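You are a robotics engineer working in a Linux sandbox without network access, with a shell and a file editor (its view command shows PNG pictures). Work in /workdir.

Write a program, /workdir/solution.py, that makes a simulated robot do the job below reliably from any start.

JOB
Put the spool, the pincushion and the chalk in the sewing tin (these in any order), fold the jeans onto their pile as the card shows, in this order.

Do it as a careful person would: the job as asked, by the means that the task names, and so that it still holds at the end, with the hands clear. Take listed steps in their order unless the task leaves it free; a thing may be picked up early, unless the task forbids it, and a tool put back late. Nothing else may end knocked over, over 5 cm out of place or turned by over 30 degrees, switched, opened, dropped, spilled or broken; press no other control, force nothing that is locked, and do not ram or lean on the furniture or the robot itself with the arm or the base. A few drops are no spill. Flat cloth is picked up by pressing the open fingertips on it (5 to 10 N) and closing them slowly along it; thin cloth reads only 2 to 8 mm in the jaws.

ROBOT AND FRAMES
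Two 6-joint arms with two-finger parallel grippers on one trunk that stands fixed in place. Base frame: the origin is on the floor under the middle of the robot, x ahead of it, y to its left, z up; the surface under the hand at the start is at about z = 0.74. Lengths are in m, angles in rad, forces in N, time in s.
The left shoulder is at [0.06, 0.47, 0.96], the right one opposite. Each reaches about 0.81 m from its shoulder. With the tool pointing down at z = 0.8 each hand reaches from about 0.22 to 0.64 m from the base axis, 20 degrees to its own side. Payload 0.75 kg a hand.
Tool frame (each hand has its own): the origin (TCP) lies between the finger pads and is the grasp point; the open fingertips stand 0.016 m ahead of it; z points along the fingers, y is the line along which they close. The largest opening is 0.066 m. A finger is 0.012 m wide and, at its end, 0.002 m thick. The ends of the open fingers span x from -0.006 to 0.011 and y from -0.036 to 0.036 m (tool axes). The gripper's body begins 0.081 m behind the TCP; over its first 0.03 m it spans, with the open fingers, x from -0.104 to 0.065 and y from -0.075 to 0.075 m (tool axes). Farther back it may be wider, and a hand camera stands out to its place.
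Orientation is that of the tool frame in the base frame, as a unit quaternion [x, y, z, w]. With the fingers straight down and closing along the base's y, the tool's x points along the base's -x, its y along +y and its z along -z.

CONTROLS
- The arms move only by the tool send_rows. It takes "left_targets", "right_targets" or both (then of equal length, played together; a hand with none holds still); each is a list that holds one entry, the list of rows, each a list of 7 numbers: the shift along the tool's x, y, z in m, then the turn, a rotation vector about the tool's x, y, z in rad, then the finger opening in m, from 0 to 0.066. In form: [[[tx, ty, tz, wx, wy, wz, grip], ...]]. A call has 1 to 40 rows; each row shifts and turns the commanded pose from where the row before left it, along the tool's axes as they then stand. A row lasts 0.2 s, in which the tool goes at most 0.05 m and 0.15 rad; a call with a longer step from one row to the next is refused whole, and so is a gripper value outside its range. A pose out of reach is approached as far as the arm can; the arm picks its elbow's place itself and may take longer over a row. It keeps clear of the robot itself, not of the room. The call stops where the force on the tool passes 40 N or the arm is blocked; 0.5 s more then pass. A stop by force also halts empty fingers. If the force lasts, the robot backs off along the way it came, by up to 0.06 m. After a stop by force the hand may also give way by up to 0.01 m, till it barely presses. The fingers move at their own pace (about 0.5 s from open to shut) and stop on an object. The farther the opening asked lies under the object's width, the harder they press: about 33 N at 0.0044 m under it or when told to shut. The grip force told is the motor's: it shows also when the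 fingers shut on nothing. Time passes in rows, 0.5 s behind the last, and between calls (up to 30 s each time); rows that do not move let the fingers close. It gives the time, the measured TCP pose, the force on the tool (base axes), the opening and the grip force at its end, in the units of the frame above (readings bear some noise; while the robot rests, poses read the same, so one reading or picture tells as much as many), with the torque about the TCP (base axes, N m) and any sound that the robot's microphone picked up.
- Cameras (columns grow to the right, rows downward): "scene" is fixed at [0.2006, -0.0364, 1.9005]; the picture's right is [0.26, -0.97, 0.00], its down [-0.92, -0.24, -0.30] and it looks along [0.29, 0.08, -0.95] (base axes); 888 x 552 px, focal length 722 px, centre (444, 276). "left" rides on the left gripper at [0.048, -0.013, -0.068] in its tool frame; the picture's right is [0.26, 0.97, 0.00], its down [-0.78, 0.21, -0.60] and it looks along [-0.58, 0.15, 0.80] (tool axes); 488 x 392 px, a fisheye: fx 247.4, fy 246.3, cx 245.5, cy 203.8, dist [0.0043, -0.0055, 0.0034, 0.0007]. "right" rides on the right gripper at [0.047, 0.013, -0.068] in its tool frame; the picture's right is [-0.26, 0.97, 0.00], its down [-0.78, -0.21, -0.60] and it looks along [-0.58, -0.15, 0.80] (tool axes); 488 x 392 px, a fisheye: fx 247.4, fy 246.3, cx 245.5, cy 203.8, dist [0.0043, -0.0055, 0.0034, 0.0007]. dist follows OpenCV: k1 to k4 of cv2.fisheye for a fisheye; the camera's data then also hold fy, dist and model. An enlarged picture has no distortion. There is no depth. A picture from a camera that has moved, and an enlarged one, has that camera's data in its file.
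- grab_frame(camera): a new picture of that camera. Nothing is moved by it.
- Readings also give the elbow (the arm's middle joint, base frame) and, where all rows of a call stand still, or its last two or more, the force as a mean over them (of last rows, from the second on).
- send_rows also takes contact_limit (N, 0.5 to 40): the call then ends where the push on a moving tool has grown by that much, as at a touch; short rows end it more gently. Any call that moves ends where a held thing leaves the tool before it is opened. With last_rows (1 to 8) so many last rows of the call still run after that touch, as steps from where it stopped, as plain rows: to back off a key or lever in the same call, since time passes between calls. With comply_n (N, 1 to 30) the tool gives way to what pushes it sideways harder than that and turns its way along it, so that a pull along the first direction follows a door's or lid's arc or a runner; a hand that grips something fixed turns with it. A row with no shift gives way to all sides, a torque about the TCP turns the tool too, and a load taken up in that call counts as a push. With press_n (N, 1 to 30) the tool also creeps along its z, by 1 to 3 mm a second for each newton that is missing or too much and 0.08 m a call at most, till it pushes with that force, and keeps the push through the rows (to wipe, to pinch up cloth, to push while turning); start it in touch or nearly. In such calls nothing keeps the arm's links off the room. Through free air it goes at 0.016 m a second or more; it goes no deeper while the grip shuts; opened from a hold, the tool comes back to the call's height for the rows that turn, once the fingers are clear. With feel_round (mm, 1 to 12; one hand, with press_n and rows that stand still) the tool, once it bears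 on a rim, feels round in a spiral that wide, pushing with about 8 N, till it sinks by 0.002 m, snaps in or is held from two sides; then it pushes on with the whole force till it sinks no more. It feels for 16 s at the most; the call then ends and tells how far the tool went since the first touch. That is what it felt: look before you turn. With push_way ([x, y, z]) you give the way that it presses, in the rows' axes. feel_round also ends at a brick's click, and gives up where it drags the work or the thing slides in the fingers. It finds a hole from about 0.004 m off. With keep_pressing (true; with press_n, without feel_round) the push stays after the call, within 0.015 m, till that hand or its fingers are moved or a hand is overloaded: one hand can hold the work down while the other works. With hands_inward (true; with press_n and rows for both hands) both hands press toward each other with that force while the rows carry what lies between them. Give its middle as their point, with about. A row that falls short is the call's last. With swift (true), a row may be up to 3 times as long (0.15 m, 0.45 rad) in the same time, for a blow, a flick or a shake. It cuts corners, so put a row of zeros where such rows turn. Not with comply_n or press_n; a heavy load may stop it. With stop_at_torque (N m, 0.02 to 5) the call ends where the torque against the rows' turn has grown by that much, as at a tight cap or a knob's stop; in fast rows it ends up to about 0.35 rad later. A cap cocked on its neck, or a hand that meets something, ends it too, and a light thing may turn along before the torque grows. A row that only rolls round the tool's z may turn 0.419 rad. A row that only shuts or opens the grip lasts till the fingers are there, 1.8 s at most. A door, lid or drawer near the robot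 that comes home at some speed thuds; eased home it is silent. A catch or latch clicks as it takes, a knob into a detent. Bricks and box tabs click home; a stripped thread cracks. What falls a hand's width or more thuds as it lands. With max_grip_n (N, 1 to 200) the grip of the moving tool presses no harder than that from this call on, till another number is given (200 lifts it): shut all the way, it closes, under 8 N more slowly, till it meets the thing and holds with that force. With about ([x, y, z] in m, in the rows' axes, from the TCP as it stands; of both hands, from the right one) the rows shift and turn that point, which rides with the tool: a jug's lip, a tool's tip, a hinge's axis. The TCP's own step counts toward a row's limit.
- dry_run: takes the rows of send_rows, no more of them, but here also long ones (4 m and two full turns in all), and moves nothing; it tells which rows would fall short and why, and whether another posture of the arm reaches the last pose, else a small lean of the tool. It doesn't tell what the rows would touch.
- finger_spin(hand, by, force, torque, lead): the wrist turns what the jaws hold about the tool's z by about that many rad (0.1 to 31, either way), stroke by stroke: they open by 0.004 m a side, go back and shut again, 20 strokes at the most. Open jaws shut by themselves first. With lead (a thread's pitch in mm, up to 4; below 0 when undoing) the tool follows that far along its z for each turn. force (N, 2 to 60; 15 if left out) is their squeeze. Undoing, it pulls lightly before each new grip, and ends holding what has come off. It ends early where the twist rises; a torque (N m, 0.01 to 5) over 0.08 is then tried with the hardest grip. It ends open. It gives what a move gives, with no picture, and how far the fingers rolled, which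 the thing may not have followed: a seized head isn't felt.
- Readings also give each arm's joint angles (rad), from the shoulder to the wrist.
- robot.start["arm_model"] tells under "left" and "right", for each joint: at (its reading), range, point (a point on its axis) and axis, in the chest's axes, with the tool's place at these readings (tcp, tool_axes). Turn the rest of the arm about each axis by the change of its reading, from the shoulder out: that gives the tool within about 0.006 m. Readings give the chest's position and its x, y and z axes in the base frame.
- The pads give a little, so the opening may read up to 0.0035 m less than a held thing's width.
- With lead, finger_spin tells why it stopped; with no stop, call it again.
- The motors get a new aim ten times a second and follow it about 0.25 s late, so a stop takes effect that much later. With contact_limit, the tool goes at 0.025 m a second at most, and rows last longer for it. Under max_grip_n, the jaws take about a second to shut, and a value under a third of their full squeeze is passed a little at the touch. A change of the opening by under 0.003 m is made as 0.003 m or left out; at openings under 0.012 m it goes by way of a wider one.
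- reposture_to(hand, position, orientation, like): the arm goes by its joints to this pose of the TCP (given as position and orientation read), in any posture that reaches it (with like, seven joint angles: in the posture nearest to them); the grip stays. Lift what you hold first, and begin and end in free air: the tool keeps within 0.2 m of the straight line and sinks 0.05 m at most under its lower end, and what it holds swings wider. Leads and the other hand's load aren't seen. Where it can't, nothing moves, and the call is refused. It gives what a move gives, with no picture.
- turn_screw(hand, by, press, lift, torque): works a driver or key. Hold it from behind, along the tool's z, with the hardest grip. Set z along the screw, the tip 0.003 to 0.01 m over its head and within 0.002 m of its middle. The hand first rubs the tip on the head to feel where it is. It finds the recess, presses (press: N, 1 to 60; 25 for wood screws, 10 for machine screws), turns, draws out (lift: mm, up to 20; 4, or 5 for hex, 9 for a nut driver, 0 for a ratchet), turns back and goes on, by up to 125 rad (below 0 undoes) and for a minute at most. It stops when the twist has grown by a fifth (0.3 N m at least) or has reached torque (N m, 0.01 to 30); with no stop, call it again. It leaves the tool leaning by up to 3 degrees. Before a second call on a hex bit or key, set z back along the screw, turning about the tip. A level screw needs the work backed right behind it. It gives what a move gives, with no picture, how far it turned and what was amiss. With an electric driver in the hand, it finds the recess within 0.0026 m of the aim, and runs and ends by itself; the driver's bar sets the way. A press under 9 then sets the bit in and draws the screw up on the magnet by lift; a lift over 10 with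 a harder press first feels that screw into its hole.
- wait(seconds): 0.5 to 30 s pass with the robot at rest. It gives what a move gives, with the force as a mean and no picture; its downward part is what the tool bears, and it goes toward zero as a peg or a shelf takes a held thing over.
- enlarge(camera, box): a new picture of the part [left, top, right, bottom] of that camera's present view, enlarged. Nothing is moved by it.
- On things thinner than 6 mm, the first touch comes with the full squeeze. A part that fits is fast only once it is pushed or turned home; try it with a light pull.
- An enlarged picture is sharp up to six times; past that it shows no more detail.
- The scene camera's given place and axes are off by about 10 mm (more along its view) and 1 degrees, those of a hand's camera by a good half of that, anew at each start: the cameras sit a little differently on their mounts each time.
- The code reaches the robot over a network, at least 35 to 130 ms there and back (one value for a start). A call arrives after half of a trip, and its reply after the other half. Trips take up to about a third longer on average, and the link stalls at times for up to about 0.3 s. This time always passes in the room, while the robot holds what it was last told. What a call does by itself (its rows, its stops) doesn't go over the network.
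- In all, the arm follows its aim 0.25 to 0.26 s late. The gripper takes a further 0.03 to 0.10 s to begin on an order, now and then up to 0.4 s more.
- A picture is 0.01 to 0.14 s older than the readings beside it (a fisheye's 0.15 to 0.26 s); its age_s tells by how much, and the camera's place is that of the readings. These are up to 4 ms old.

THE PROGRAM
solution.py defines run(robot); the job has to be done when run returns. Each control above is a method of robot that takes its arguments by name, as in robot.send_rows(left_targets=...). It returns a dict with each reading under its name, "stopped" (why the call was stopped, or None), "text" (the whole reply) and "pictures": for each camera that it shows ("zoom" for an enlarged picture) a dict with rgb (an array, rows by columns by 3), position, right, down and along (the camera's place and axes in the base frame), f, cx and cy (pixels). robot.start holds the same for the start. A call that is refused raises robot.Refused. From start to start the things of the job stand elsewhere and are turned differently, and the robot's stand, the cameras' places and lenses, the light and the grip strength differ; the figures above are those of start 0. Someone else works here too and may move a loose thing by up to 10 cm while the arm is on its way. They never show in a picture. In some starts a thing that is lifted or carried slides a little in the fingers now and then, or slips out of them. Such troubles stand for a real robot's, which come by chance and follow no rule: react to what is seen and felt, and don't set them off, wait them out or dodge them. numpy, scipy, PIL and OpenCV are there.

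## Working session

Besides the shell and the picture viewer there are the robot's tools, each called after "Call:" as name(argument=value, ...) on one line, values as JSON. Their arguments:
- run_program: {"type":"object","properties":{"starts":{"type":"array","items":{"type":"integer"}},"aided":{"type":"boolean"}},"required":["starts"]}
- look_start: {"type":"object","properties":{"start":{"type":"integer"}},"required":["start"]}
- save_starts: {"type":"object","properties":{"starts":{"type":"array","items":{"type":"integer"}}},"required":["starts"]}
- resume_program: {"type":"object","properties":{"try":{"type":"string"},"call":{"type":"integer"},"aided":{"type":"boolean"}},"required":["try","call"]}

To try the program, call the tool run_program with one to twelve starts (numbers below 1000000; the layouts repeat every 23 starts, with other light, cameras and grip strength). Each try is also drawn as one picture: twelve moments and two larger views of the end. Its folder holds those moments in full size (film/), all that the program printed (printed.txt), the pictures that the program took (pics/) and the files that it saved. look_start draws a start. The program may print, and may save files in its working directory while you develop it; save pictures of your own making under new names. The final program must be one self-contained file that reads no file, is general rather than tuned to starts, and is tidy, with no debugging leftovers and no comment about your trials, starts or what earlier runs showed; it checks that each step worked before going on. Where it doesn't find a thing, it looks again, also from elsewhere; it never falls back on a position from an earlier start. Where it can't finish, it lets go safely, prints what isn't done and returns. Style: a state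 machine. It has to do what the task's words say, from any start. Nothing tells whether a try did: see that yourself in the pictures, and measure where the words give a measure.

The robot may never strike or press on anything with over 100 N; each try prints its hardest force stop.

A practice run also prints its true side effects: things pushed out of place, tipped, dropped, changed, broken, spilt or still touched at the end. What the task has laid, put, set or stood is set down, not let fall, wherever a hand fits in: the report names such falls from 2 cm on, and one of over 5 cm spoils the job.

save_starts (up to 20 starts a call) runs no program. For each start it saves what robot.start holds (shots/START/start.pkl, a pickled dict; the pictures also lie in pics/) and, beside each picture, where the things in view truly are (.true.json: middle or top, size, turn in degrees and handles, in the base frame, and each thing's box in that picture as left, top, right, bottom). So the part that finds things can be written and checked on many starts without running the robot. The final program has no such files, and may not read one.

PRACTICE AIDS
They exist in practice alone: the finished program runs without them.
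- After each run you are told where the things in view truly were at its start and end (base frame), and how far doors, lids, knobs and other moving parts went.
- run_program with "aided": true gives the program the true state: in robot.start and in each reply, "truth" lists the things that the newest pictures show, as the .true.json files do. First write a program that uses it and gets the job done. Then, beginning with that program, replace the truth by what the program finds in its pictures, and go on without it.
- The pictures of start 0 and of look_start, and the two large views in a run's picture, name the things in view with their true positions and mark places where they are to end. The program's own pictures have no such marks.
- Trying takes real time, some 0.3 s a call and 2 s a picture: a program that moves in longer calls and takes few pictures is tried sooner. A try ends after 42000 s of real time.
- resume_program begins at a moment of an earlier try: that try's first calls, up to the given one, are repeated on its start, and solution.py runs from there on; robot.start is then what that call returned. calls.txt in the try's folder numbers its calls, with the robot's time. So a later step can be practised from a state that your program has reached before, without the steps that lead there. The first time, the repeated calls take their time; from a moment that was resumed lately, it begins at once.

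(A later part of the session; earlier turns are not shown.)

View /workdir/tmp/m0.png

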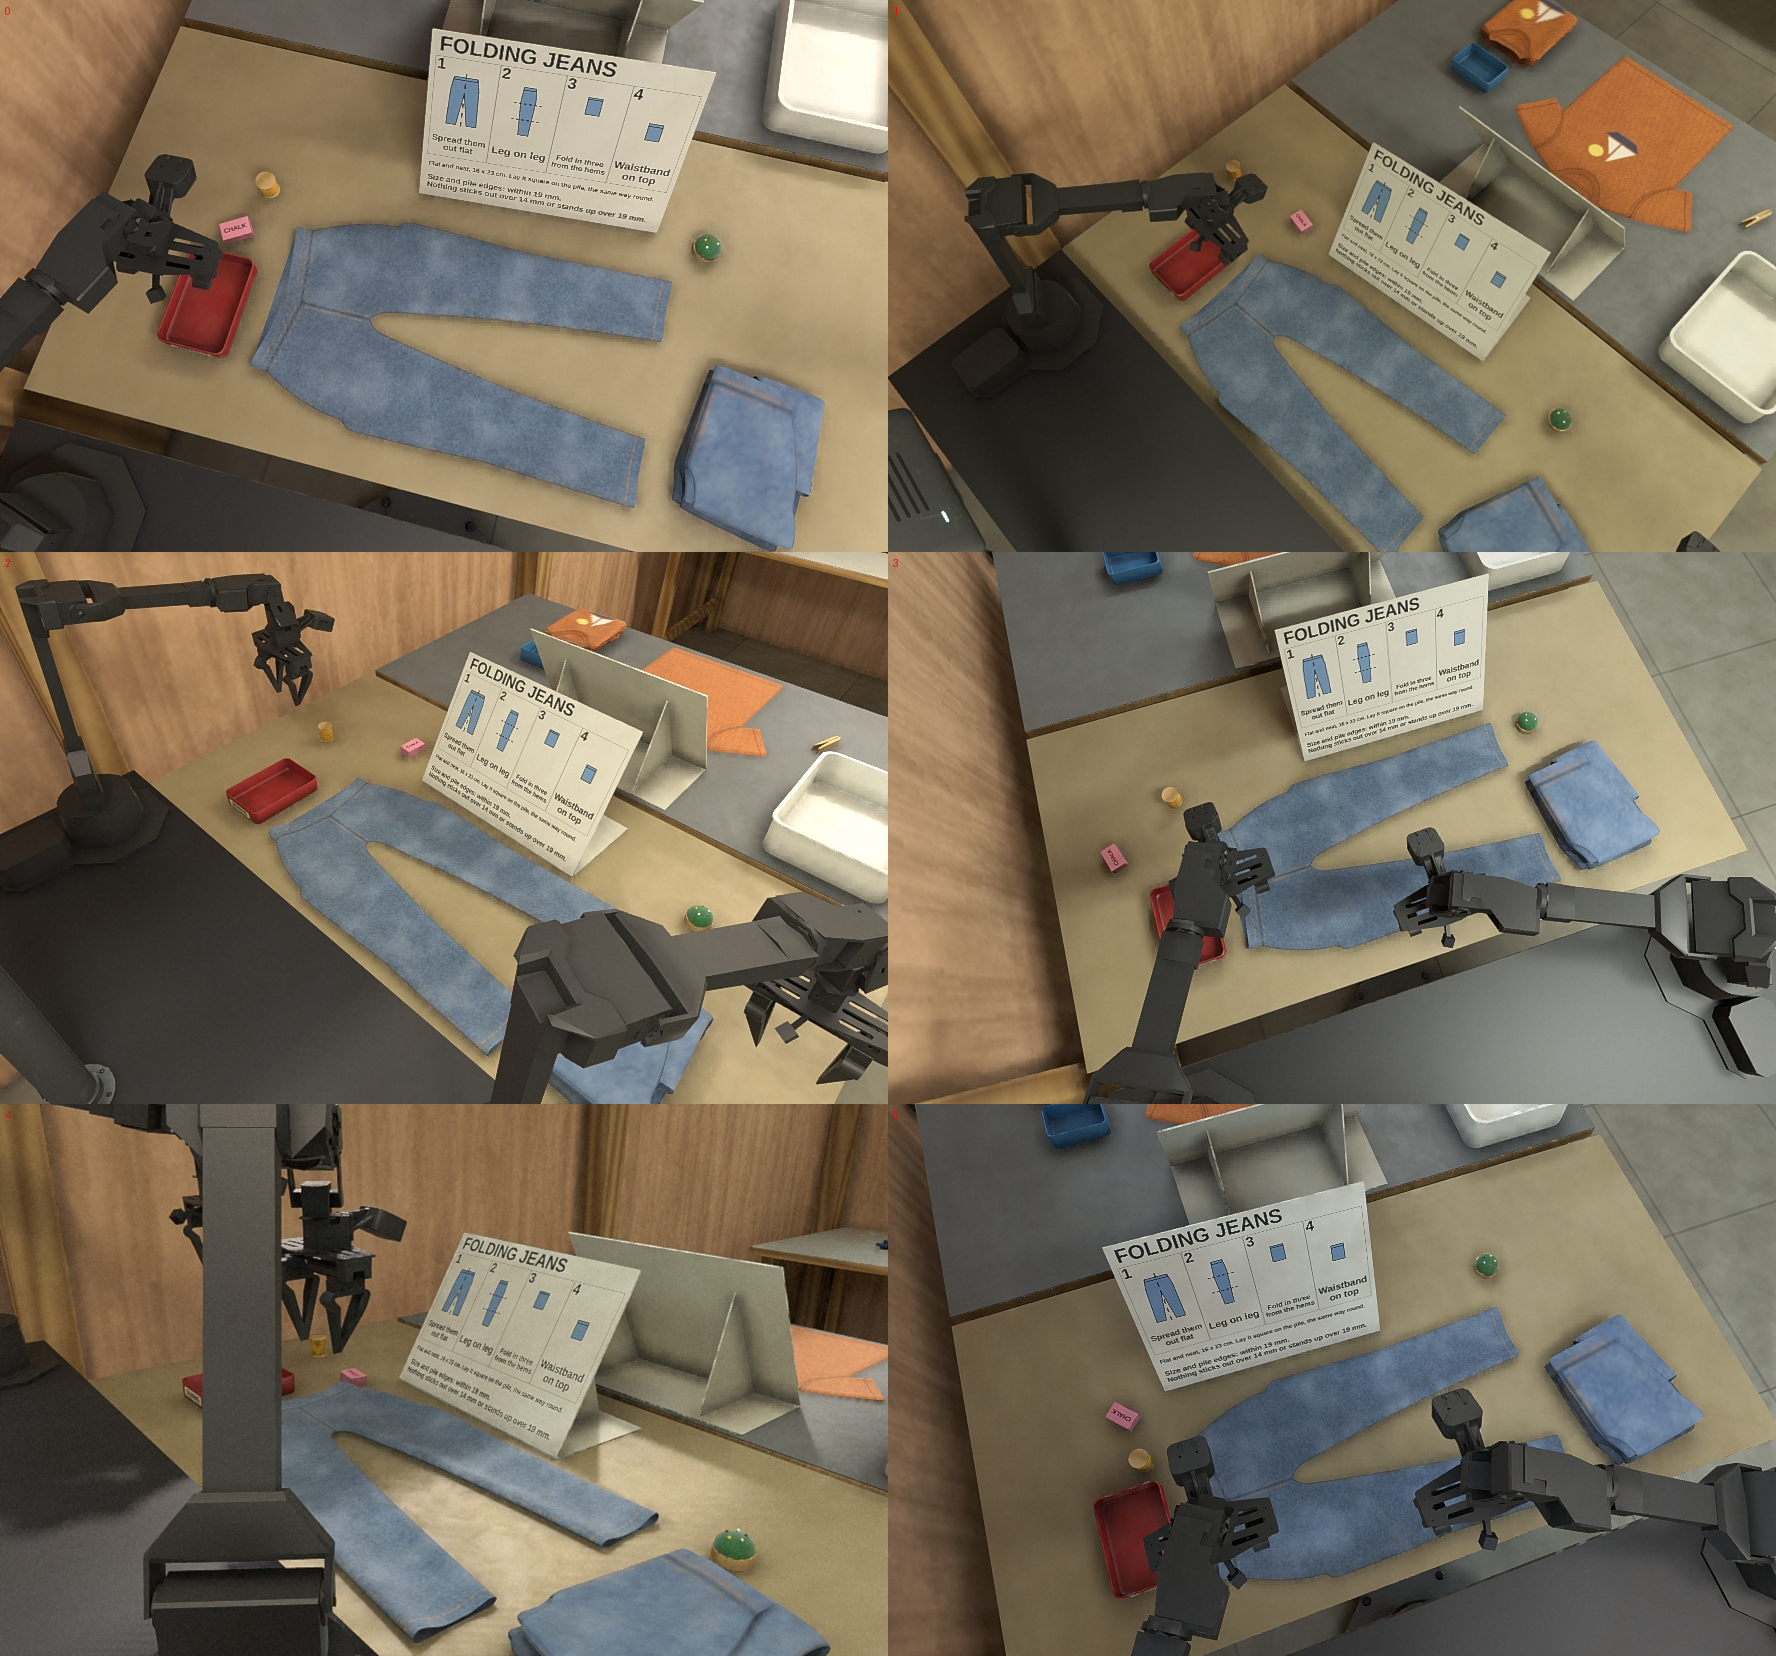

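View /workdir/tmp/m1.png

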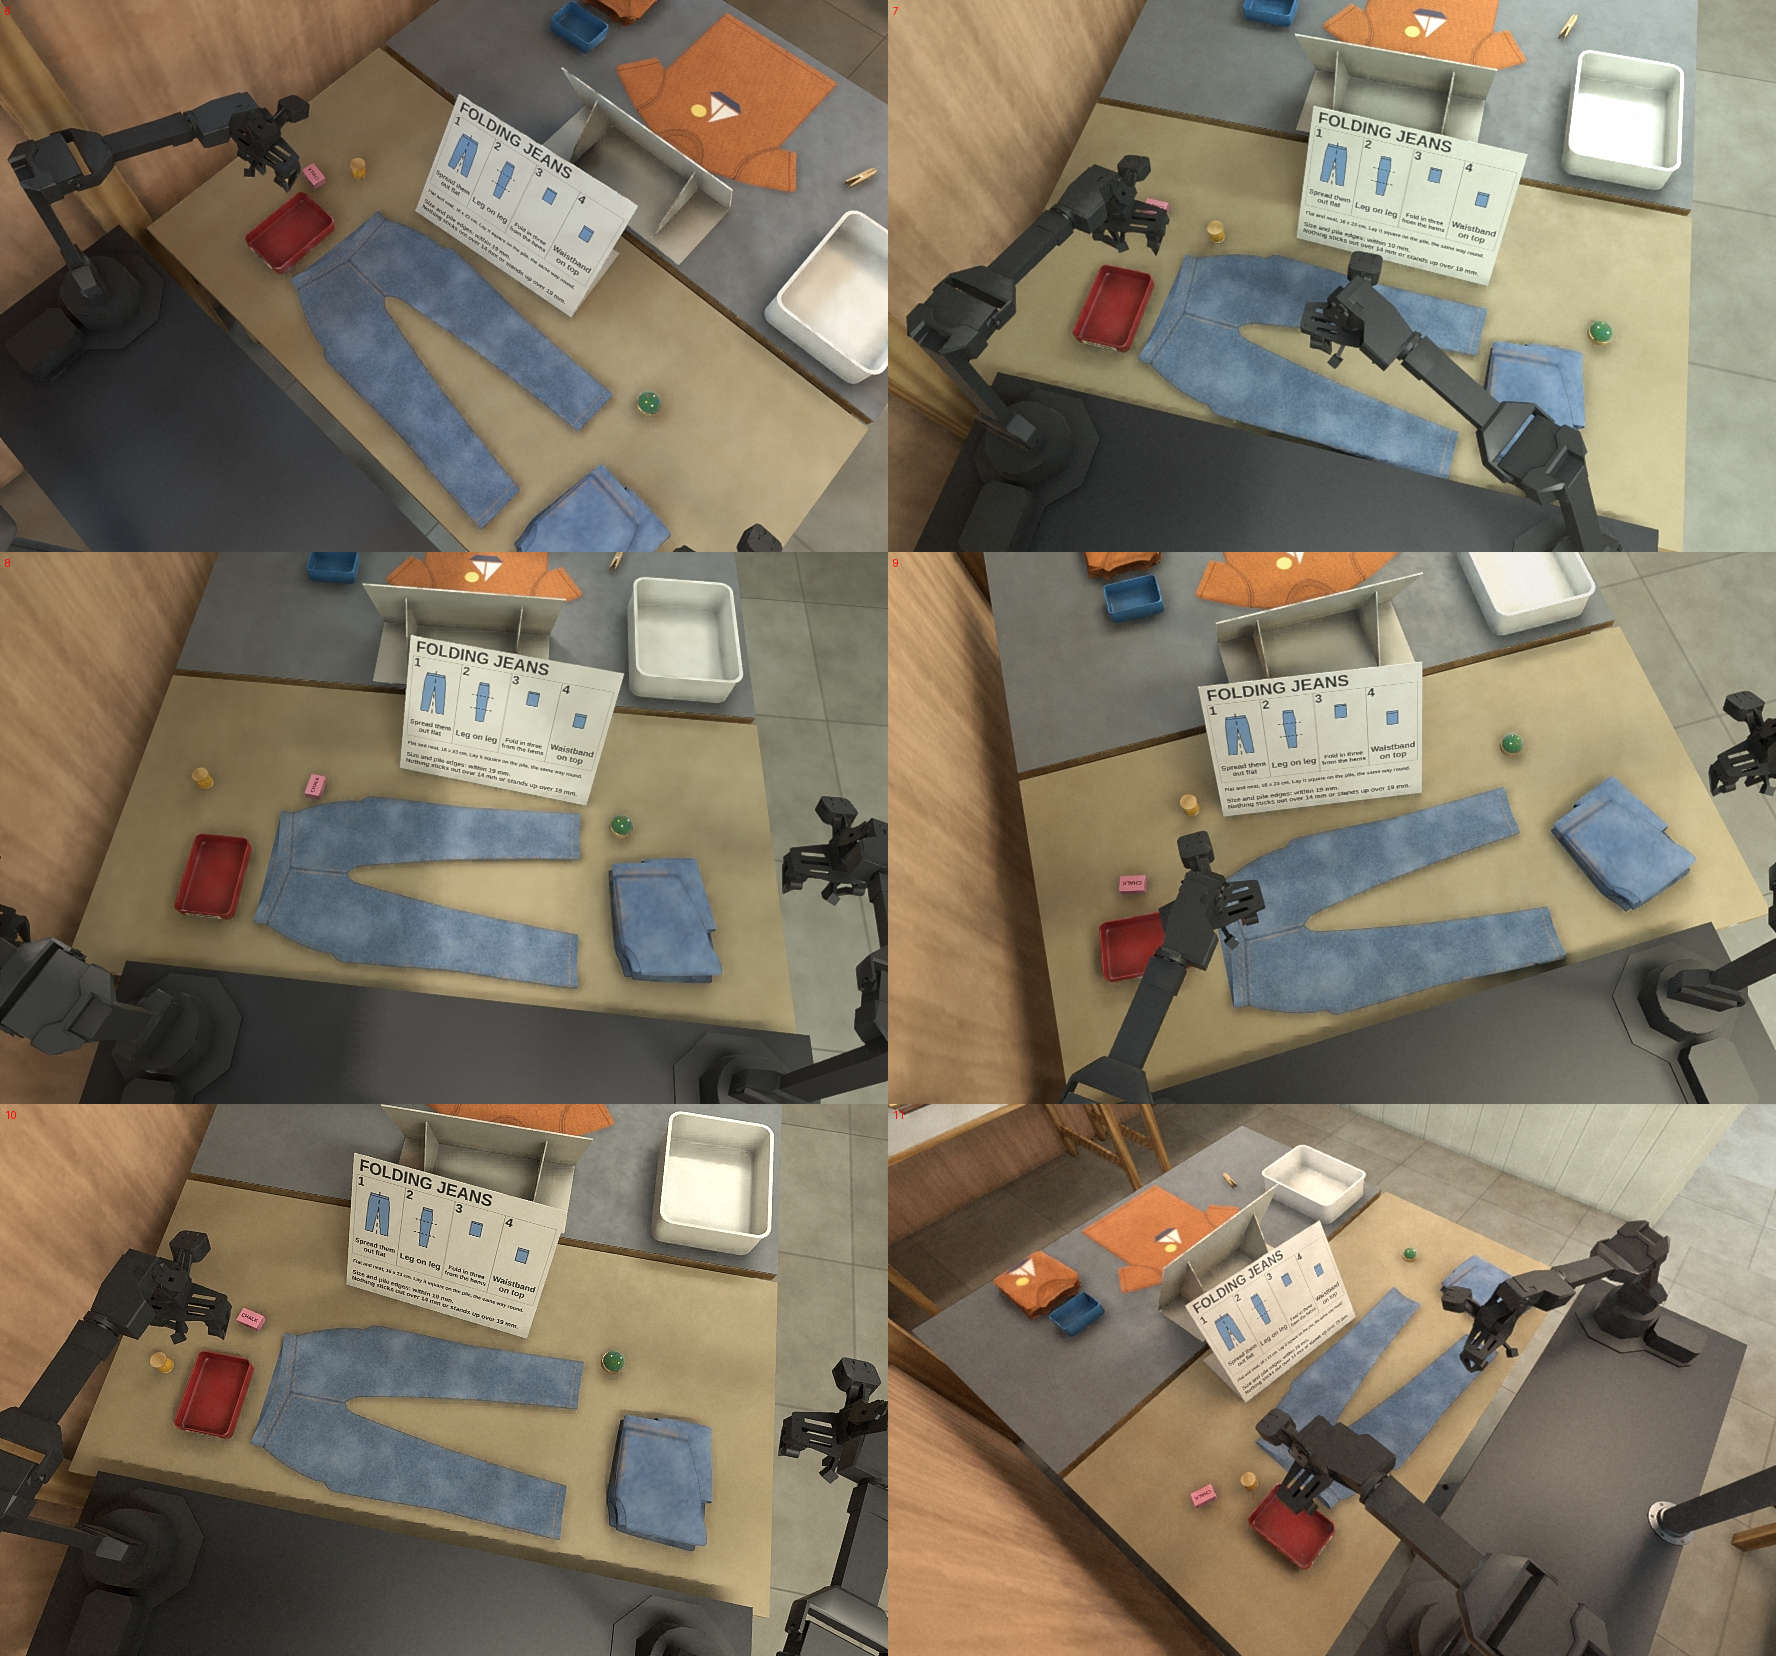

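```bash
cd /workdir; cat > tmp/mont2.py <<'E'
import pickle, numpy as np, json
from PIL import Image, ImageDraw
W=Image.new('RGB',(444*4,276*7))
for i in range(28):
    n=12+i
    s=pickle.load(open(f'shots/{n}/start.pkl','rb'))
    im=Image.fromarray(s['pictures']['scene']['rgb']); 
    if im.size!=(888,552): print(n,im.size)
    im=im.resize((444,276),Image.LANCZOS); ImageDraw.Draw(im).text((5,5),str(n),fill=(255,0,0))
    W.paste(im,(444*(i%4),276*(i//4)))
W.save(f'tmp/mm.png')
E
python3 tmp/mont2.py
```

```text
(no output)
```

View /workdir/tmp/mm.png

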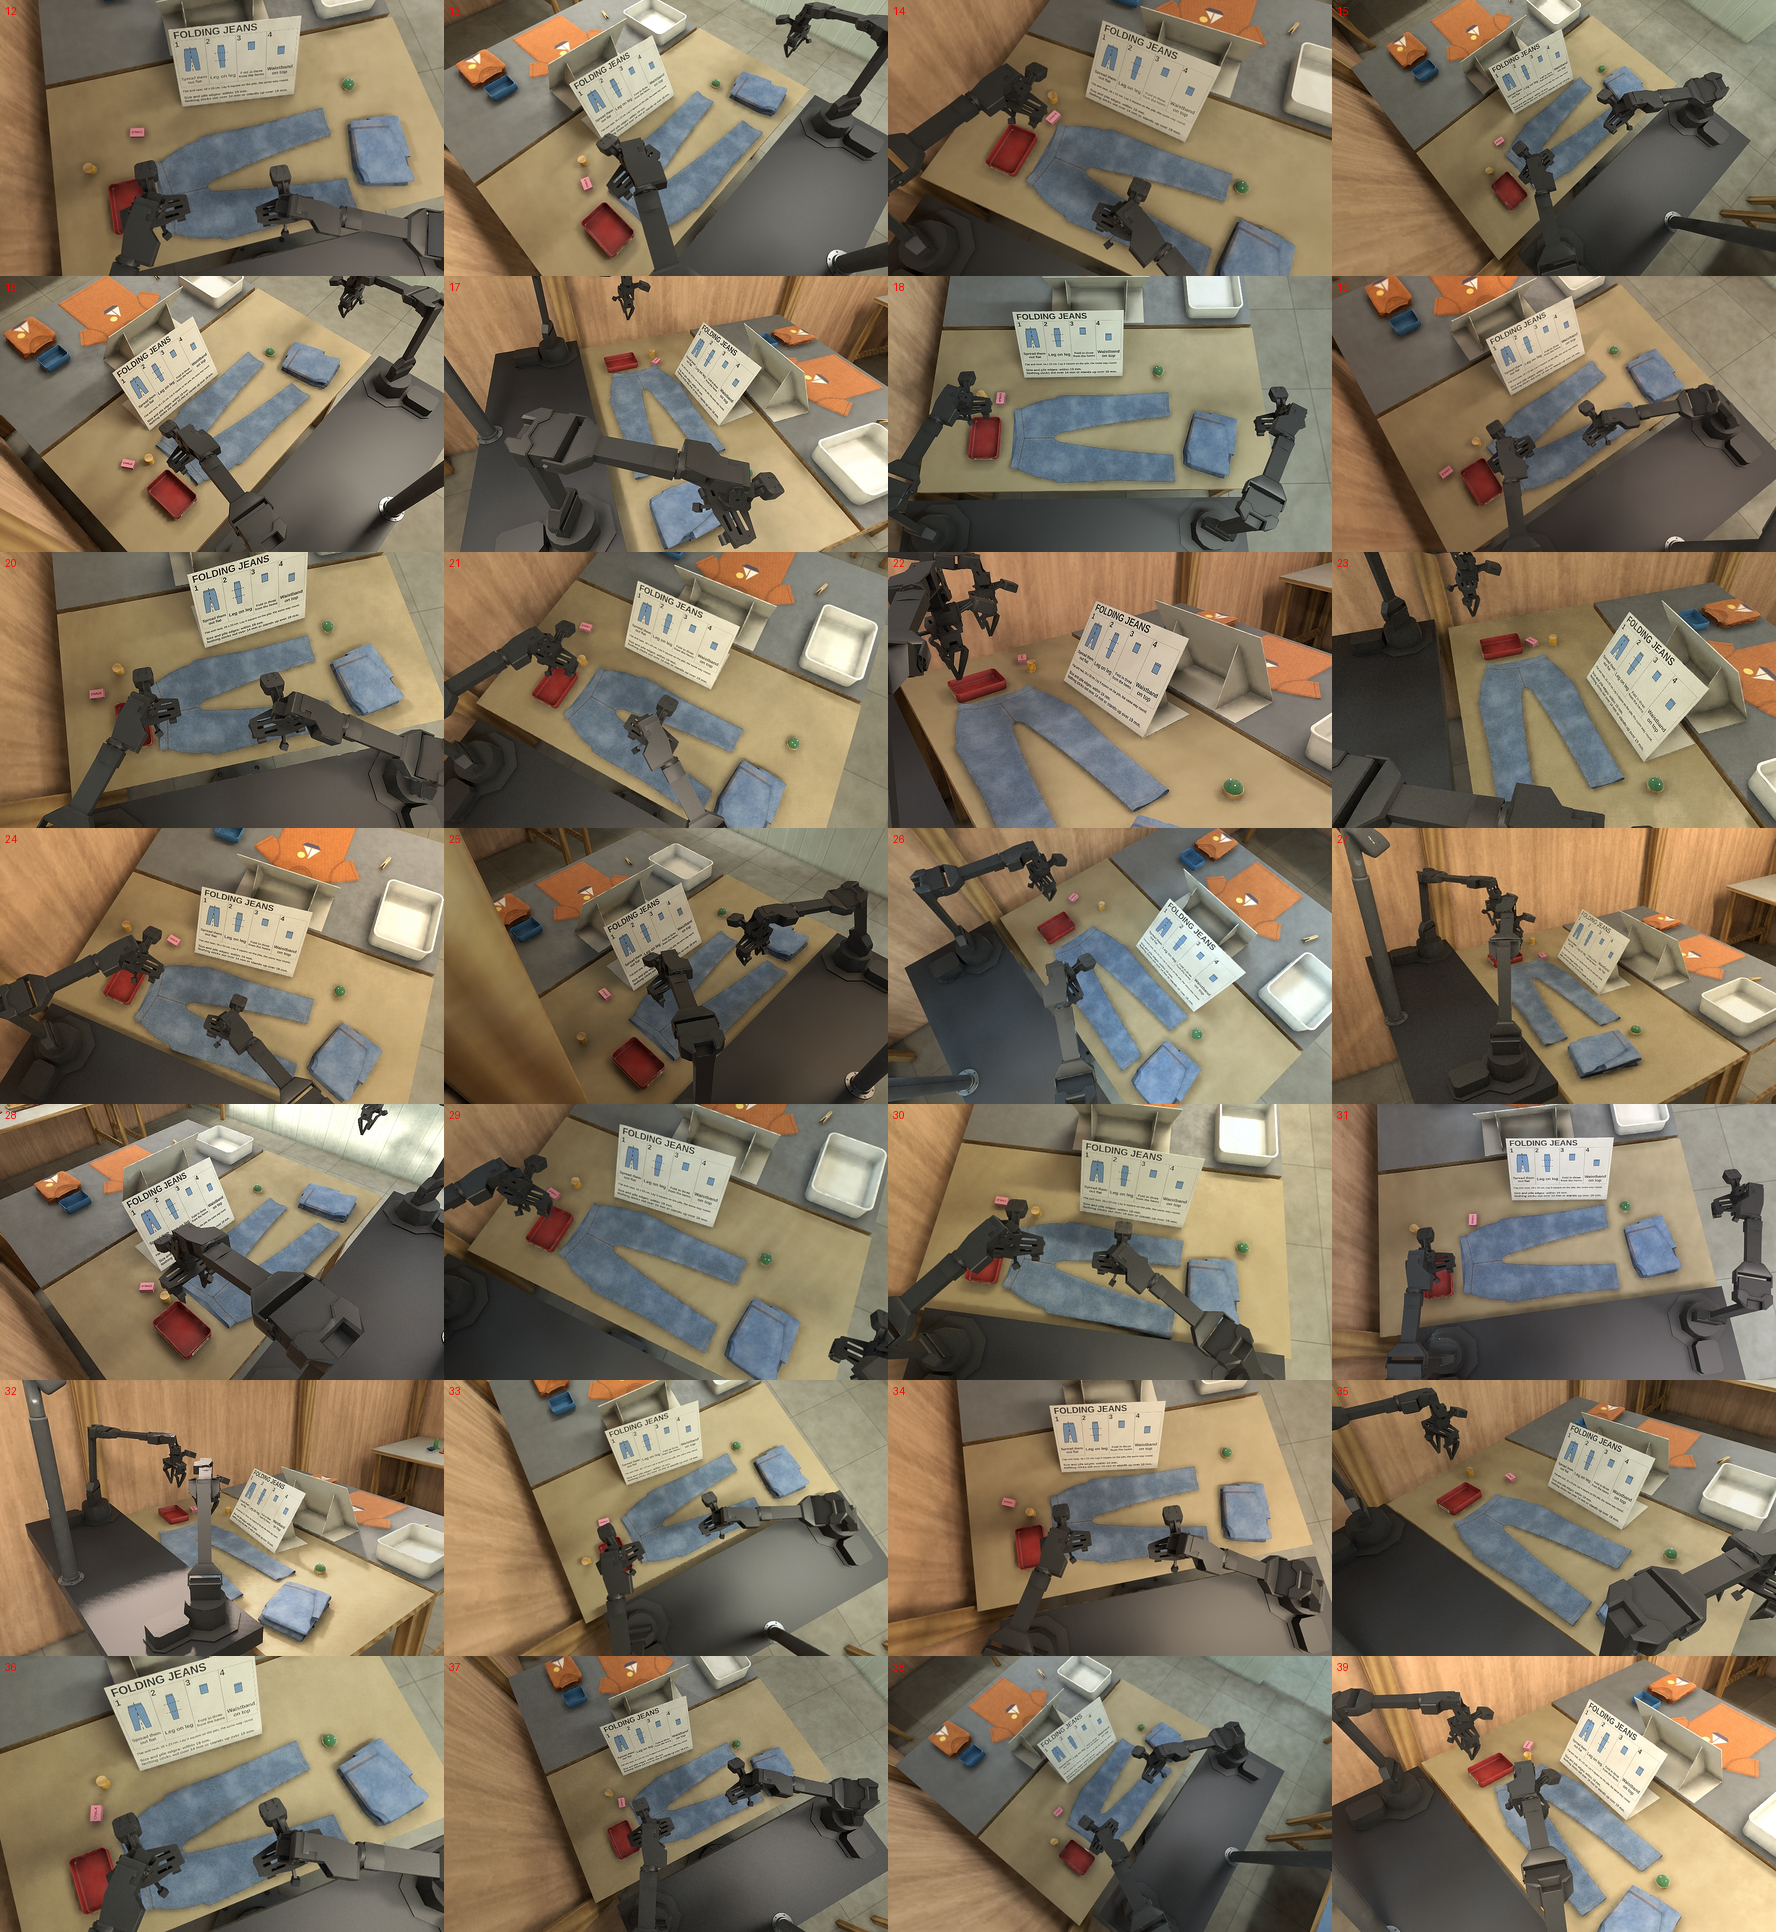

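```bash
cd /workdir; cat > solution.py <<'E'
import numpy as np
from PIL import Image
def run(robot):
    r=robot.enlarge(camera="scene", box=[410,20,730,240])
    print(r['text'], r['pictures'].keys(), r['pictures']['zoom']['rgb'].shape, {k:v for k,v in r['pictures']['zoom'].items() if k!='rgb'})
    r=robot.enlarge(camera="scene", box=[650,350,860,552])
    r=robot.enlarge(camera="scene", box=[140,150,420,440])
    r=robot.grab_frame(camera="right")
    print(r.keys(), r['text'])
    r=robot.send_rows(left_targets=[[[0,0,0.01,0,0,0,0.066]]*3])
    print(r.keys(), r['text'], r['pictures'].keys())
    r=robot.dry_run(left_targets=[[[-0.5,0,0.2,0,0,0,0.066]]])
    print(r)
    r=robot.wait(seconds=0.5)
    print(r)
    print(dir(robot))
E
```

```text
(no output)
```

Call:
run_program(starts=[0], aided=true)

```text
start 0: the program ran to its end; ended at 2 s after 7 calls; force stops 0; side effects: none; picture: runs/003_start0/film.png
truly, at the start (base frame, m): spool middle [0.655, 0.392, 0.76], turned 26.0 degrees; sewing tin top [0.43, 0.42, 0.744], turned -90.0 degrees; pincushion middle [0.732, -0.372, 0.757], turned -79.0 degrees; chalk middle [0.565, 0.421, 0.75], turned -58.0 degrees; blue jeans middle [0.47, -0.003, 0.744], its own corners (two of the hem, then the upper outer ends) [[0.282, -0.323, 0.749], [0.658, -0.323, 0.749], [0.597, 0.321, 0.748], [0.346, 0.321, 0.751]], the middle of its top edge [0.47, 0.322, 0.742], 100% lying open; sewing tin middle [0.43, 0.42, 0.757], turned -90.0 degrees; folded jeans middle [0.407, -0.48, 0.779], turned -98.0 degrees; folded jeans middle [0.404, -0.476, 0.753], turned -100.0 degrees
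truly, at the end (base frame, m): spool middle [0.655, 0.392, 0.76], turned 26.0 degrees; sewing tin top [0.43, 0.42, 0.744], turned -90.0 degrees; pincushion middle [0.732, -0.372, 0.757], turned -79.0 degrees; chalk middle [0.565, 0.421, 0.75], turned -58.0 degrees; blue jeans middle [0.47, -0.003, 0.744], its own corners (two of the hem, then the upper outer ends) [[0.282, -0.323, 0.749], [0.658, -0.323, 0.749], [0.597, 0.321, 0.748], [0.346, 0.321, 0.751]], the middle of its top edge [0.47, 0.322, 0.742], 100% lying open; sewing tin middle [0.43, 0.42, 0.757], turned -90.0 degrees; folded jeans middle [0.407, -0.48, 0.779], turned -98.0 degrees; folded jeans middle [0.404, -0.476, 0.753], turned -100.0 degrees
e': [0.85, -0.52, 3.06], 'left_wrist_torque': [0.02, 0.22, 0.0], 'left_gripper_width': 0.0661, 'left_grip_force': 0.0, 'left_joint angles': [0.269, 0.066, 0.0, 1.777, -0.002, 1.3, 0.267], 'left_elbow': [0.136, 0.4489, 1.2551], 'right_position': [0.3822, -0.6366, 1.0341], 'right_orientation': [0.001, 1.0, 0.008, -0.01], 'right_ft_force': [0.1, 0.1, -0.5], 'right_mean force': [0.11, 0.08, -0.07], 'right_wrist_torque': [-0.04, 0.11, 0.01], 'right_gripper_width': 0.0661, 'right_grip_force': 0.1, 'right_joint angles': [-0.48, 0.031, 0.0, 1.62, 0.003, 1.517, -0.478], 'right_elbow': [0.121, -0.5019, 1.258], 'chest position': [0.0001, 0.0001, 0.9599], 'chest axes': [[1.0, 0.0, 0.0], [0.0, 1.0, 0.0], [0.0, 0.0, 1.0]], 'truth': [{'name': 'spool', 'centre': [0.655, 0.392, 0.76], 'size': [0.034, 0.034, 0.04], 'yaw': 26.0, 'tilt': 0, 'foot_top_z': [0.74, 0.78]}, {'name': 'sewing tin', 'top': [0.43, 0.42, 0.744], 'size': [0.109, 0.164], 'yaw': -90.0}, {'name': 'pincushion', 'centre': [0.732, -0.372, 0.757], 'size': [0.048, 0.048, 0.034], 'yaw': -79.0, 'tilt': 0, 'foot_top_z':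 [0.74, 0.774]}, {'name': 'chalk', 'centre': [0.565, 0.421, 0.75], 'size': [0.05, 0.032, 0.02], 'yaw': -58.0, 'tilt': 0, 'foot_top_z': [0.74, 0.76]}, {'name': 'blue jeans', 'centre': [0.47, -0.003, 0.744], 'corners': [[0.282, -0.323, 0.749], [0.658, -0.323, 0.749], [0.597, 0.321, 0.748], [0.346, 0.321, 0.751]], 'top_z': 0.759, 'own_corners': [[0.282, -0.323, 0.749], [0.658, -0.323, 0.749], [0.597, 0.321, 0.748], [0.346, 0.321, 0.751]], 'lies_open': 1.0, 'neck': [0.47, 0.322, 0.742]}, {'name': 'sewing tin', 'centre': [0.43, 0.42, 0.757], 'size': [0.115, 0.17, 0.035], 'yaw': -90.0, 'tilt': 0, 'foot_top_z': [0.74, 0.775]}, {'name': 'folded jeans', 'centre': [0.407, -0.48, 0.779], 'size': [0.186, 0.241, 0.026], 'yaw': -98.0, 'tilt': 0, 'foot_top_z': [0.766, 0.792]}, {'name': 'folded jeans', 'centre': [0.404, -0.476, 0.753], 'size': [0.186, 0.241, 0.026], 'yaw': -100.0, 'tilt': 0, 'foot_top_z': [0.738, 0.767]}], 'pictures': {}}
['Refused', '__class__', '__copy__', '__deepcopy__', '__delattr__', '__dict__', '__dir__', '__doc__', '__eq__', '__firstlineno__', '__format__', '__ge__', '__getattr__', '__getattribute__', '__getstate__', '__gt__', '__hash__', '__init__', '__init_subclass__', '__le__', '__lt__', '__module__', '__ne__', '__new__', '__reduce__', '__reduce_ex__', '__repr__', '__setattr__', '__sizeof__', '__static_attributes__', '__str__', '__subclasshook__', '__weakref__', '_answer', '_n', 'start']
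```

```bash
cd /workdir; ls -R runs/003_start0; cat runs/003_start0/calls.txt; cut -c1-900 runs/003_start0/printed.txt | head -90
```

```text
runs/003_start0:
calls.txt
film
film.png
pics
printed.txt
solution.py

runs/003_start0/film:
00_0s.png
01_0s.png
02_0s.png
03_0s.png
04_0s.png
05_0s.png
06_2s.png
07_2s.png
08_2s.png
09_2s.png
10_2s.png
11_2s.png

runs/003_start0/pics:
000_left.json
000_left.png
000_right.json
000_right.png
000_scene.json
000_scene.png
001_zoom.json
001_zoom.png
002_zoom.json
002_zoom.png
003_zoom.json
003_zoom.png
004_right.json
004_right.png
1 0.1 s enlarge
2 0.1 s enlarge
3 0.1 s enlarge
4 0.2 s grab_frame
5 1.4 s send_rows
6 1.4 s dry_run
7 2.4 s wait
2.51 times; it has an f, cx and cy of its own dict_keys(['zoom']) (552, 888, 3) {'position': array([ 0.2006, -0.0364,  1.9005]), 'right': array([ 0.2564, -0.9666,  0.    ]), 'down': array([-0.9209, -0.2443, -0.3038]), 'along': array([ 0.2936,  0.0779, -0.9527]), 'f': 1812.9, 'cx': 127.9, 'cy': 642.3, 'age_s': 0.045}
dict_keys(['stopped', 'text', 'taken', 'truth', 'pictures']) taken
dict_keys(['stopped', 'text', 'clock', 'left_position', 'left_orientation', 'left_ft_force', 'left_wrist_torque', 'left_gripper_width', 'left_grip_force', 'left_joint angles', 'left_elbow', 'right_position', 'right_orientation', 'right_ft_force', 'right_wrist_torque', 'right_gripper_width', 'right_grip_force', 'right_joint angles', 'right_elbow', "left joints allow a turn about the tool's z of", 'chest position', 'chest axes', 'truth', 'pictures']) clock: 1.4
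left_position: [0.415, 0.3723, 0.9759]
left_orientation: [0.001, 1.0, 0.001, 0.0]
left_ft_force: [0.2, -1.0, 3.3]
left_wrist_torque: [-0.02, 0.24, -0.02]
left_gripper_width: 0.0661
left_grip_force: 0.0
left_joint angles: [0.269, 0.066, 0.0, 1.773, -0.002, 1.304, 0.267]
left_elbow: [0.136, 0.4489, 1.2551]
right_position: [0.3821, -0.6366, 1.0341]
right_orientation: [0.001, 1.0, 0.008, -0.011]
right_ft_force: [1.8, -0.3, -0.2]
right_wrist_torque: [-0.03, 0.09, 0.0]
right_gripper_width: 0.0661
right_grip_force: 0.1
right_joint angles: [-0.48, 0.031, 0.0, 1.62, 0.003, 1.517, -0.478]
right_elbow: [0.121, -0.5019, 1.258]
left joints allow a turn about the tool's z of: [3.316, -2.793]
chest position: [0.0001, 0.0001, 0.9599]
chest axes: [[1.0, 0.0, 0.0], [0.0, 1.0, 0.0], [0.0, 0.0, 1.0]] dict_keys([])
{'stopped': None, 'text': 'left hand would fall short: row 1 (row 1: the arm is stretched; short by 0.294 m and 0.0 rad; no clear posture reaches the last pose from here)', 'left hand would fall short': 'row 1 (row 1: the arm is stretched; short by 0.294 m and 0.0 rad; no clear posture reaches the last pose from here)', 'truth': [{'name': 'spool', 'centre': [0.655, 0.392, 0.76], 'size': [0.034, 0.034, 0.04], 'yaw': 26.0, 'tilt': 0, 'foot_top_z': [0.74, 0.78]}, {'name': 'sewing tin', 'top': [0.43, 0.42, 0.744], 'size': [0.109, 0.164], 'yaw': -90.0}, {'name': 'pincushion', 'centre': [0.732, -0.372, 0.757], 'size': [0.048, 0.048, 0.034], 'yaw': -79.0, 'tilt': 0, 'foot_top_z': [0.74, 0.774]}, {'name': 'chalk', 'centre': [0.565, 0.421, 0.75], 'size': [0.05, 0.032, 0.02], 'yaw': -58.0, 'tilt': 0, 'foot_top_z': [0.74, 0.76]}, {'name': 'blue jeans', 'centre': [0.47, -0.003, 0.744], 'corners': [[
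{'stopped': None, 'text': 'clock: 2.4\nleft_position: [0.4144, 0.3725, 0.9748]\nleft_orientation: [0.001, 1.0, 0.001, -0.001]\nleft_ft_force: [1.1, 0.2, 1.9]\nleft_mean force: [0.85, -0.52, 3.06]\nleft_wrist_torque: [0.02, 0.22, 0.0]\nleft_gripper_width: 0.0661\nleft_grip_force: 0.0\nleft_joint angles: [0.269, 0.066, 0.0, 1.777, -0.002, 1.3, 0.267]\nleft_elbow: [0.136, 0.4489, 1.2551]\nright_position: [0.3822, -0.6366, 1.0341]\nright_orientation: [0.001, 1.0, 0.008, -0.01]\nright_ft_force: [0.1, 0.1, -0.5]\nright_mean force: [0.11, 0.08, -0.07]\nright_wrist_torque: [-0.04, 0.11, 0.01]\nright_gripper_width: 0.0661\nright_grip_force: 0.1\nright_joint angles: [-0.48, 0.031, 0.0, 1.62, 0.003, 1.517, -0.478]\nright_elbow: [0.121, -0.5019, 1.258]\nchest position: [0.0001, 0.0001, 0.9599]\nchest axes: [[1.0, 0.0, 0.0], [0.0, 1.0, 0.0], [0.0, 0.0, 1.0]]', 'clock': 2.4, 'left_position': [0.4144, 
['Refused', '__class__', '__copy__', '__deepcopy__', '__delattr__', '__dict__', '__dir__', '__doc__', '__eq__', '__firstlineno__', '__format__', '__ge__', '__getattr__', '__getattribute__', '__getstate__', '__gt__', '__hash__', '__init__', '__init_subclass__', '__le__', '__lt__', '__module__', '__ne__', '__new__', '__reduce__', '__reduce_ex__', '__repr__', '__setattr__', '__sizeof__', '__static_attributes__', '__str__', '__subclasshook__', '__weakref__', '_answer', '_n', 'start']
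```

View /workdir/runs/003_start0/pics/001_zoom.png

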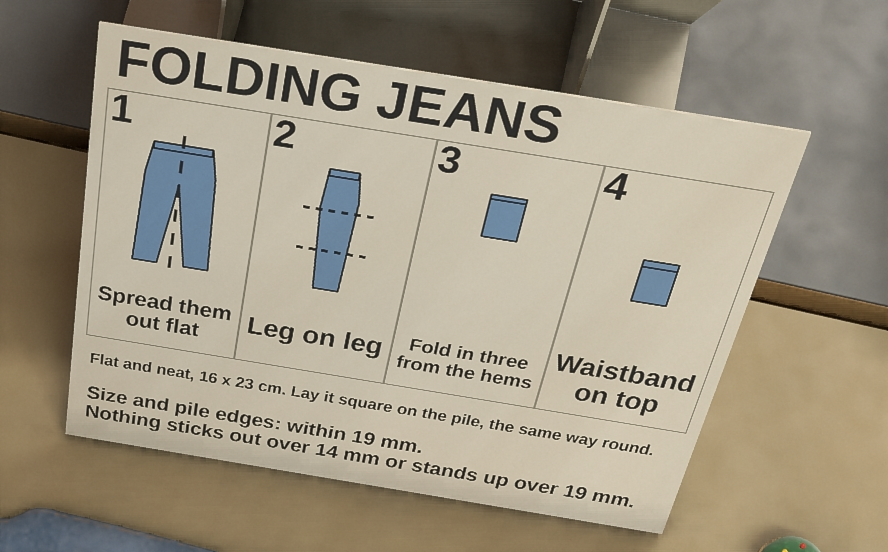

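View /workdir/runs/003_start0/pics/002_zoom.png

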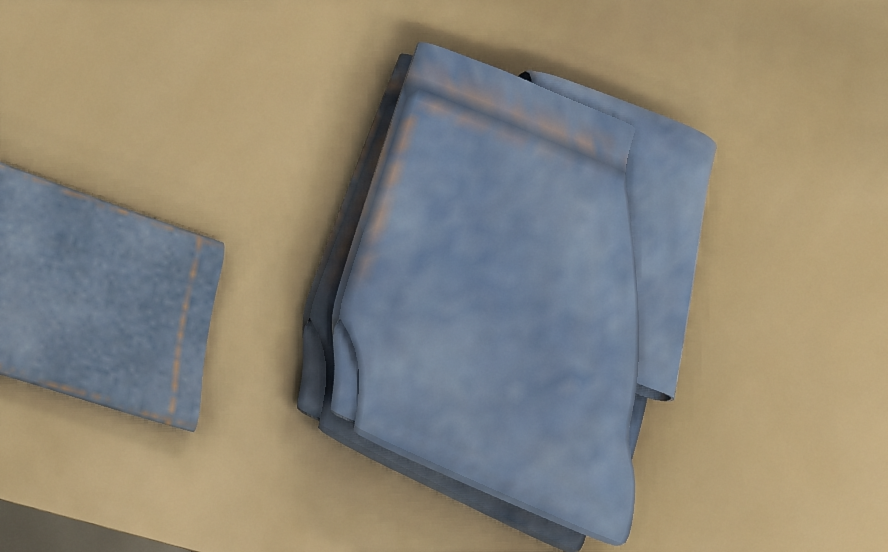

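View /workdir/runs/003_start0/film.png

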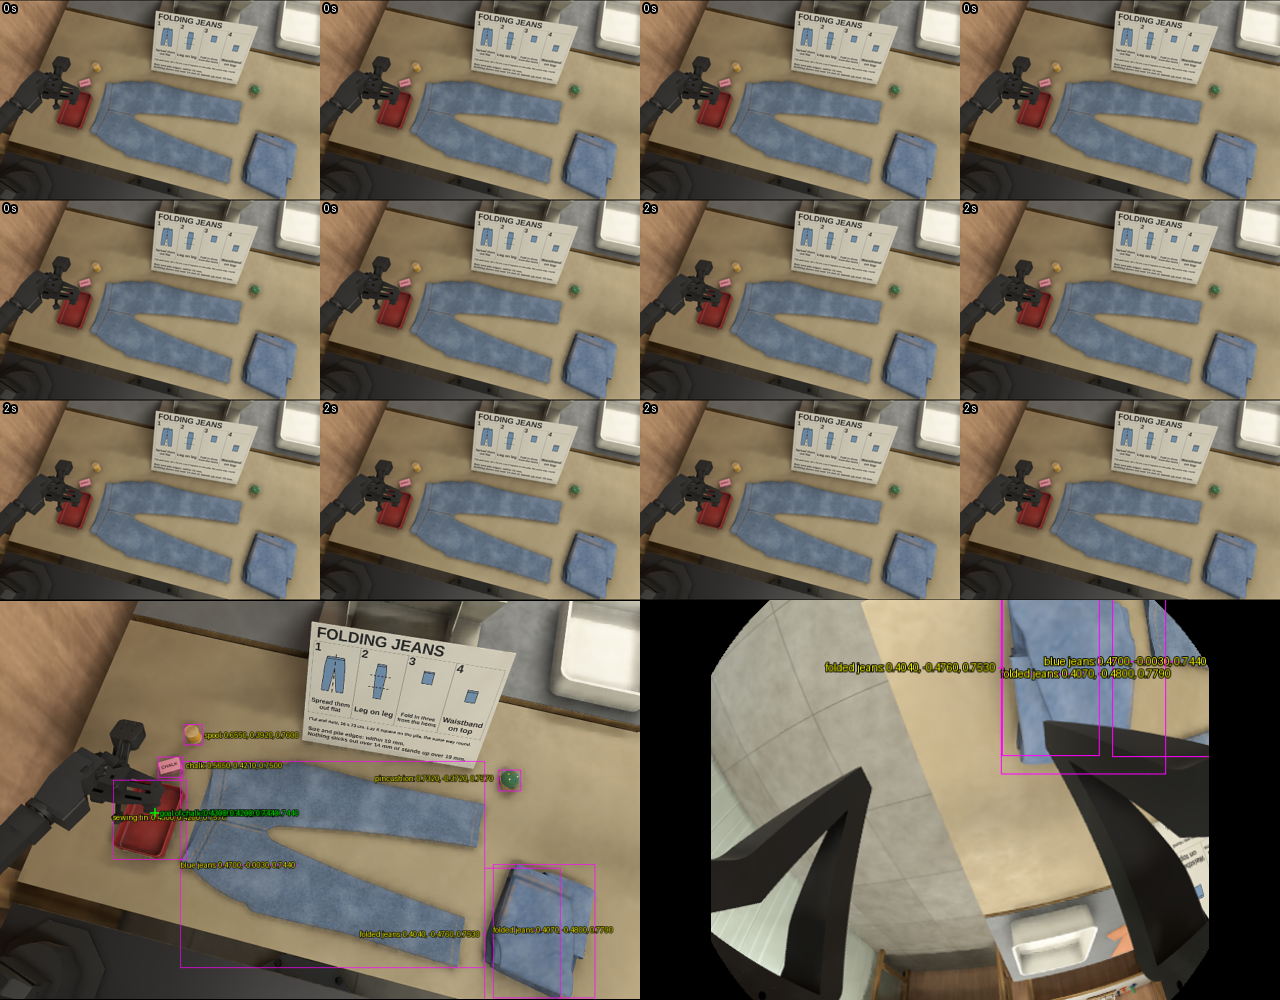

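```bash
cd /workdir; which gcc cc g++ clang; python3 -V; python3 - <<'E'
import pkgutil
print([m.name for m in pkgutil.iter_modules() if 'site-packages' in str(getattr(m.module_finder,'path','')) or 'dist-packages' in str(getattr(m.module_finder,'path',''))])
E
mkdir -p dev; cat > dev/core0.py <<'E'
import numpy as np, time, pickle
from scipy.spatial.transform import Rotation as Rot
np.set_printoptions(precision=4, suppress=True, linewidth=160)
SH={'left':np.array([0.06,0.47,0.96]),'right':np.array([0.06,-0.47,0.96])}
OPEN=0.066
def rv(v): return Rot.from_rotvec(v).as_matrix()
def down(yaw=0.0, tilt=0.0, toward=0.0):
    """yaw: heading of the camera-less side (-x of tool); tilt: lean of the fingers toward heading `toward` (degrees)."""
    R=rv([0,0,np.radians(yaw)])@np.diag([-1.,1,-1])
    a=np.radians(toward)
    return rv(np.radians(tilt)*np.array([np.sin(a),-np.cos(a),0]))@R
def azim(h,p): return np.degrees(np.arctan2(p[1]-SH[h][1],p[0]-SH[h][0]))
class Bot:
    def __init__(s,robot,cmd=None):
        s.robot=robot; s.r=robot.start; s.log=[]
        s.cmd={h:s.pose(h) for h in SH}
        s.grip={h:OPEN for h in SH}
        for h in SH:
            if s.r[h+'_grip_force']>3 or s.r[h+'_gripper_width']<0.012: s.grip[h]=0.0
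            else: s.grip[h]=min(OPEN,s.r[h+'_gripper_width'])
    def pose(s,h): return np.array(s.r[h+'_position']),Rot.from_quat(s.r[h+'_orientation']).as_matrix()
    def show(s,tag,hs=SH):
        for h in hs:
            p,R=s.pose(h); c,C=s.cmd[h]
            print(f"{tag:10s} t={s.r['clock']:.1f} {h[0]} p={p} err={np.round((p-c)*1000,1)} rot={np.round(np.degrees(Rot.from_matrix(R@C.T).as_rotvec()),1)} F={s.r[h+'_ft_force']} w={s.r[h+'_gripper_width']} g={s.r[h+'_grip_force']}", s.r['stopped'] or '')
    def jeans(s):
        for t in s.r.get('truth',[]):
            if t['name']=='blue jeans': print('   jeans',{k:v for k,v in t.items() if k not in('name','box')})
    def send(s,paths,**kw):
        n=max(len(v) for v in paths.values())
        for i0 in range(0,n,40):
            a={}
            for h,path in paths.items():
                path=path+[path[-1]]*(n-len(path))
                rows=[];p,R=s.cmd[h]
                for q,Q,g in path[i0:i0+40]:
                    rows.append([*map(float,R.T@(q-p)),*map(float,Rot.from_matrix(R.T@Q).as_rotvec()),float(g)]); p,R=q,Q
                a[h+'_targets']=[rows]; s.cmd[h]=(p,R); s.grip[h]=g
            s.r=s.robot.send_rows(**a,**kw)
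            if s.r['stopped']: break
        return s.r
    def line(s,h,p=None,R=None,g=None,step=0.04,n=None,start=None):
        p0,R0=start or s.cmd[h]
        p=p0 if p is None else np.array(p,float); R=R0 if R is None else R
        w=Rot.from_matrix(R0.T@R).as_rotvec()
        n=n or max(1,int(np.ceil(max(np.linalg.norm(p-p0)/step,np.linalg.norm(w)/0.14))))
        g=s.grip[h] if g is None else g
        return [(p0+(p-p0)*k/n,R0@rv(w*k/n),g) for k in range(1,n+1)]
    def go(s,h,p=None,R=None,g=None,step=0.04,**kw):
        return s.send({h:s.line(h,p,R,g,step)},**kw)
    def pic(s,cam,tag=None):
        r=s.robot.grab_frame(camera=cam)
        s.log.append((tag,cam,{k:v for k,v in s.r.items() if k not in('pictures','text')},r['pictures'][cam]))
        if 'truth' in r: s.r['truth']=r['truth']
        return r['pictures'][cam]
    def save(s): pickle.dump(s.log,open('log.pkl','wb'))
E
cat > dev/e1.py <<'E'
def run(robot):
    b=Bot(robot); t0=time.time()
    b.show('start')
    tg={'left':np.array([0.575,0.295,0.80]),'right':np.array([0.635,-0.295,0.80])}
    R={'left':down(0),'right':down(0)}
    b.send({h:b.line(h,tg[h]+[0,0,0.1],R[h]) for h in SH}); b.show('above'); print(time.time()-t0)
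    for i in range(2):
        b.send({h:b.line(h,n=2) for h in SH}); b.show('zero')
    b.send({h:b.line(h,tg[h],R[h]) for h in SH}); b.show('hover')
    b.pic('left');b.pic('right');b.pic('scene'); print(time.time()-t0)
    for h in SH:
        b.go(h,tg[h]-[0,0,0.06],step=0.005,contact_limit=5); b.show('touch',[h]); print(b.r['text'][:300]); b.cmd[h]=b.pose(h)
        b.send({h:b.line(h,n=3)}); b.show('zero',[h])
    print(time.time()-t0)
    b.pic('left');b.pic('right')
    for h in SH:
        p,Rr=b.cmd[h]
        path=[(p,Rr,OPEN)]*4+[(p,Rr,g) for g in np.linspace(OPEN,0,10)]+[(p,Rr,0)]*2
        b.send({h:path},press_n=7); b.show('pinch',[h]); print(b.r['text'][:200]); b.cmd[h]=b.pose(h)
    print(time.time()-t0)
    b.pic('left');b.pic('right');b.pic('scene'); b.jeans()
    b.send({h:b.line(h,b.cmd[h][0]+[-0.02,0,0.08],step=0.015) for h in SH}); b.show('lift')
    b.pic('left');b.pic('right');b.pic('scene'); b.jeans()
    print(time.time()-t0)
    b.save()
E
cat dev/core0.py dev/e1.py > solution.py
```

```text
Python 3.13.15
['OpenGL', 'PIL', 'absl', 'etils', 'fsspec', 'glfw', 'importlib_resources', 'mujoco', 'numpy', 'scipy', 'typing_extensions', 'zipp']
which: no gcc in (/usr/local/sbin:/usr/local/bin:/usr/sbin:/usr/bin:/sbin:/bin)
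which: no cc in (/usr/local/sbin:/usr/local/bin:/usr/sbin:/usr/bin:/sbin:/bin)
which: no g++ in (/usr/local/sbin:/usr/local/bin:/usr/sbin:/usr/bin:/sbin:/bin)
which: no clang in (/usr/local/sbin:/usr/local/bin:/usr/sbin:/usr/bin:/sbin:/bin)
```

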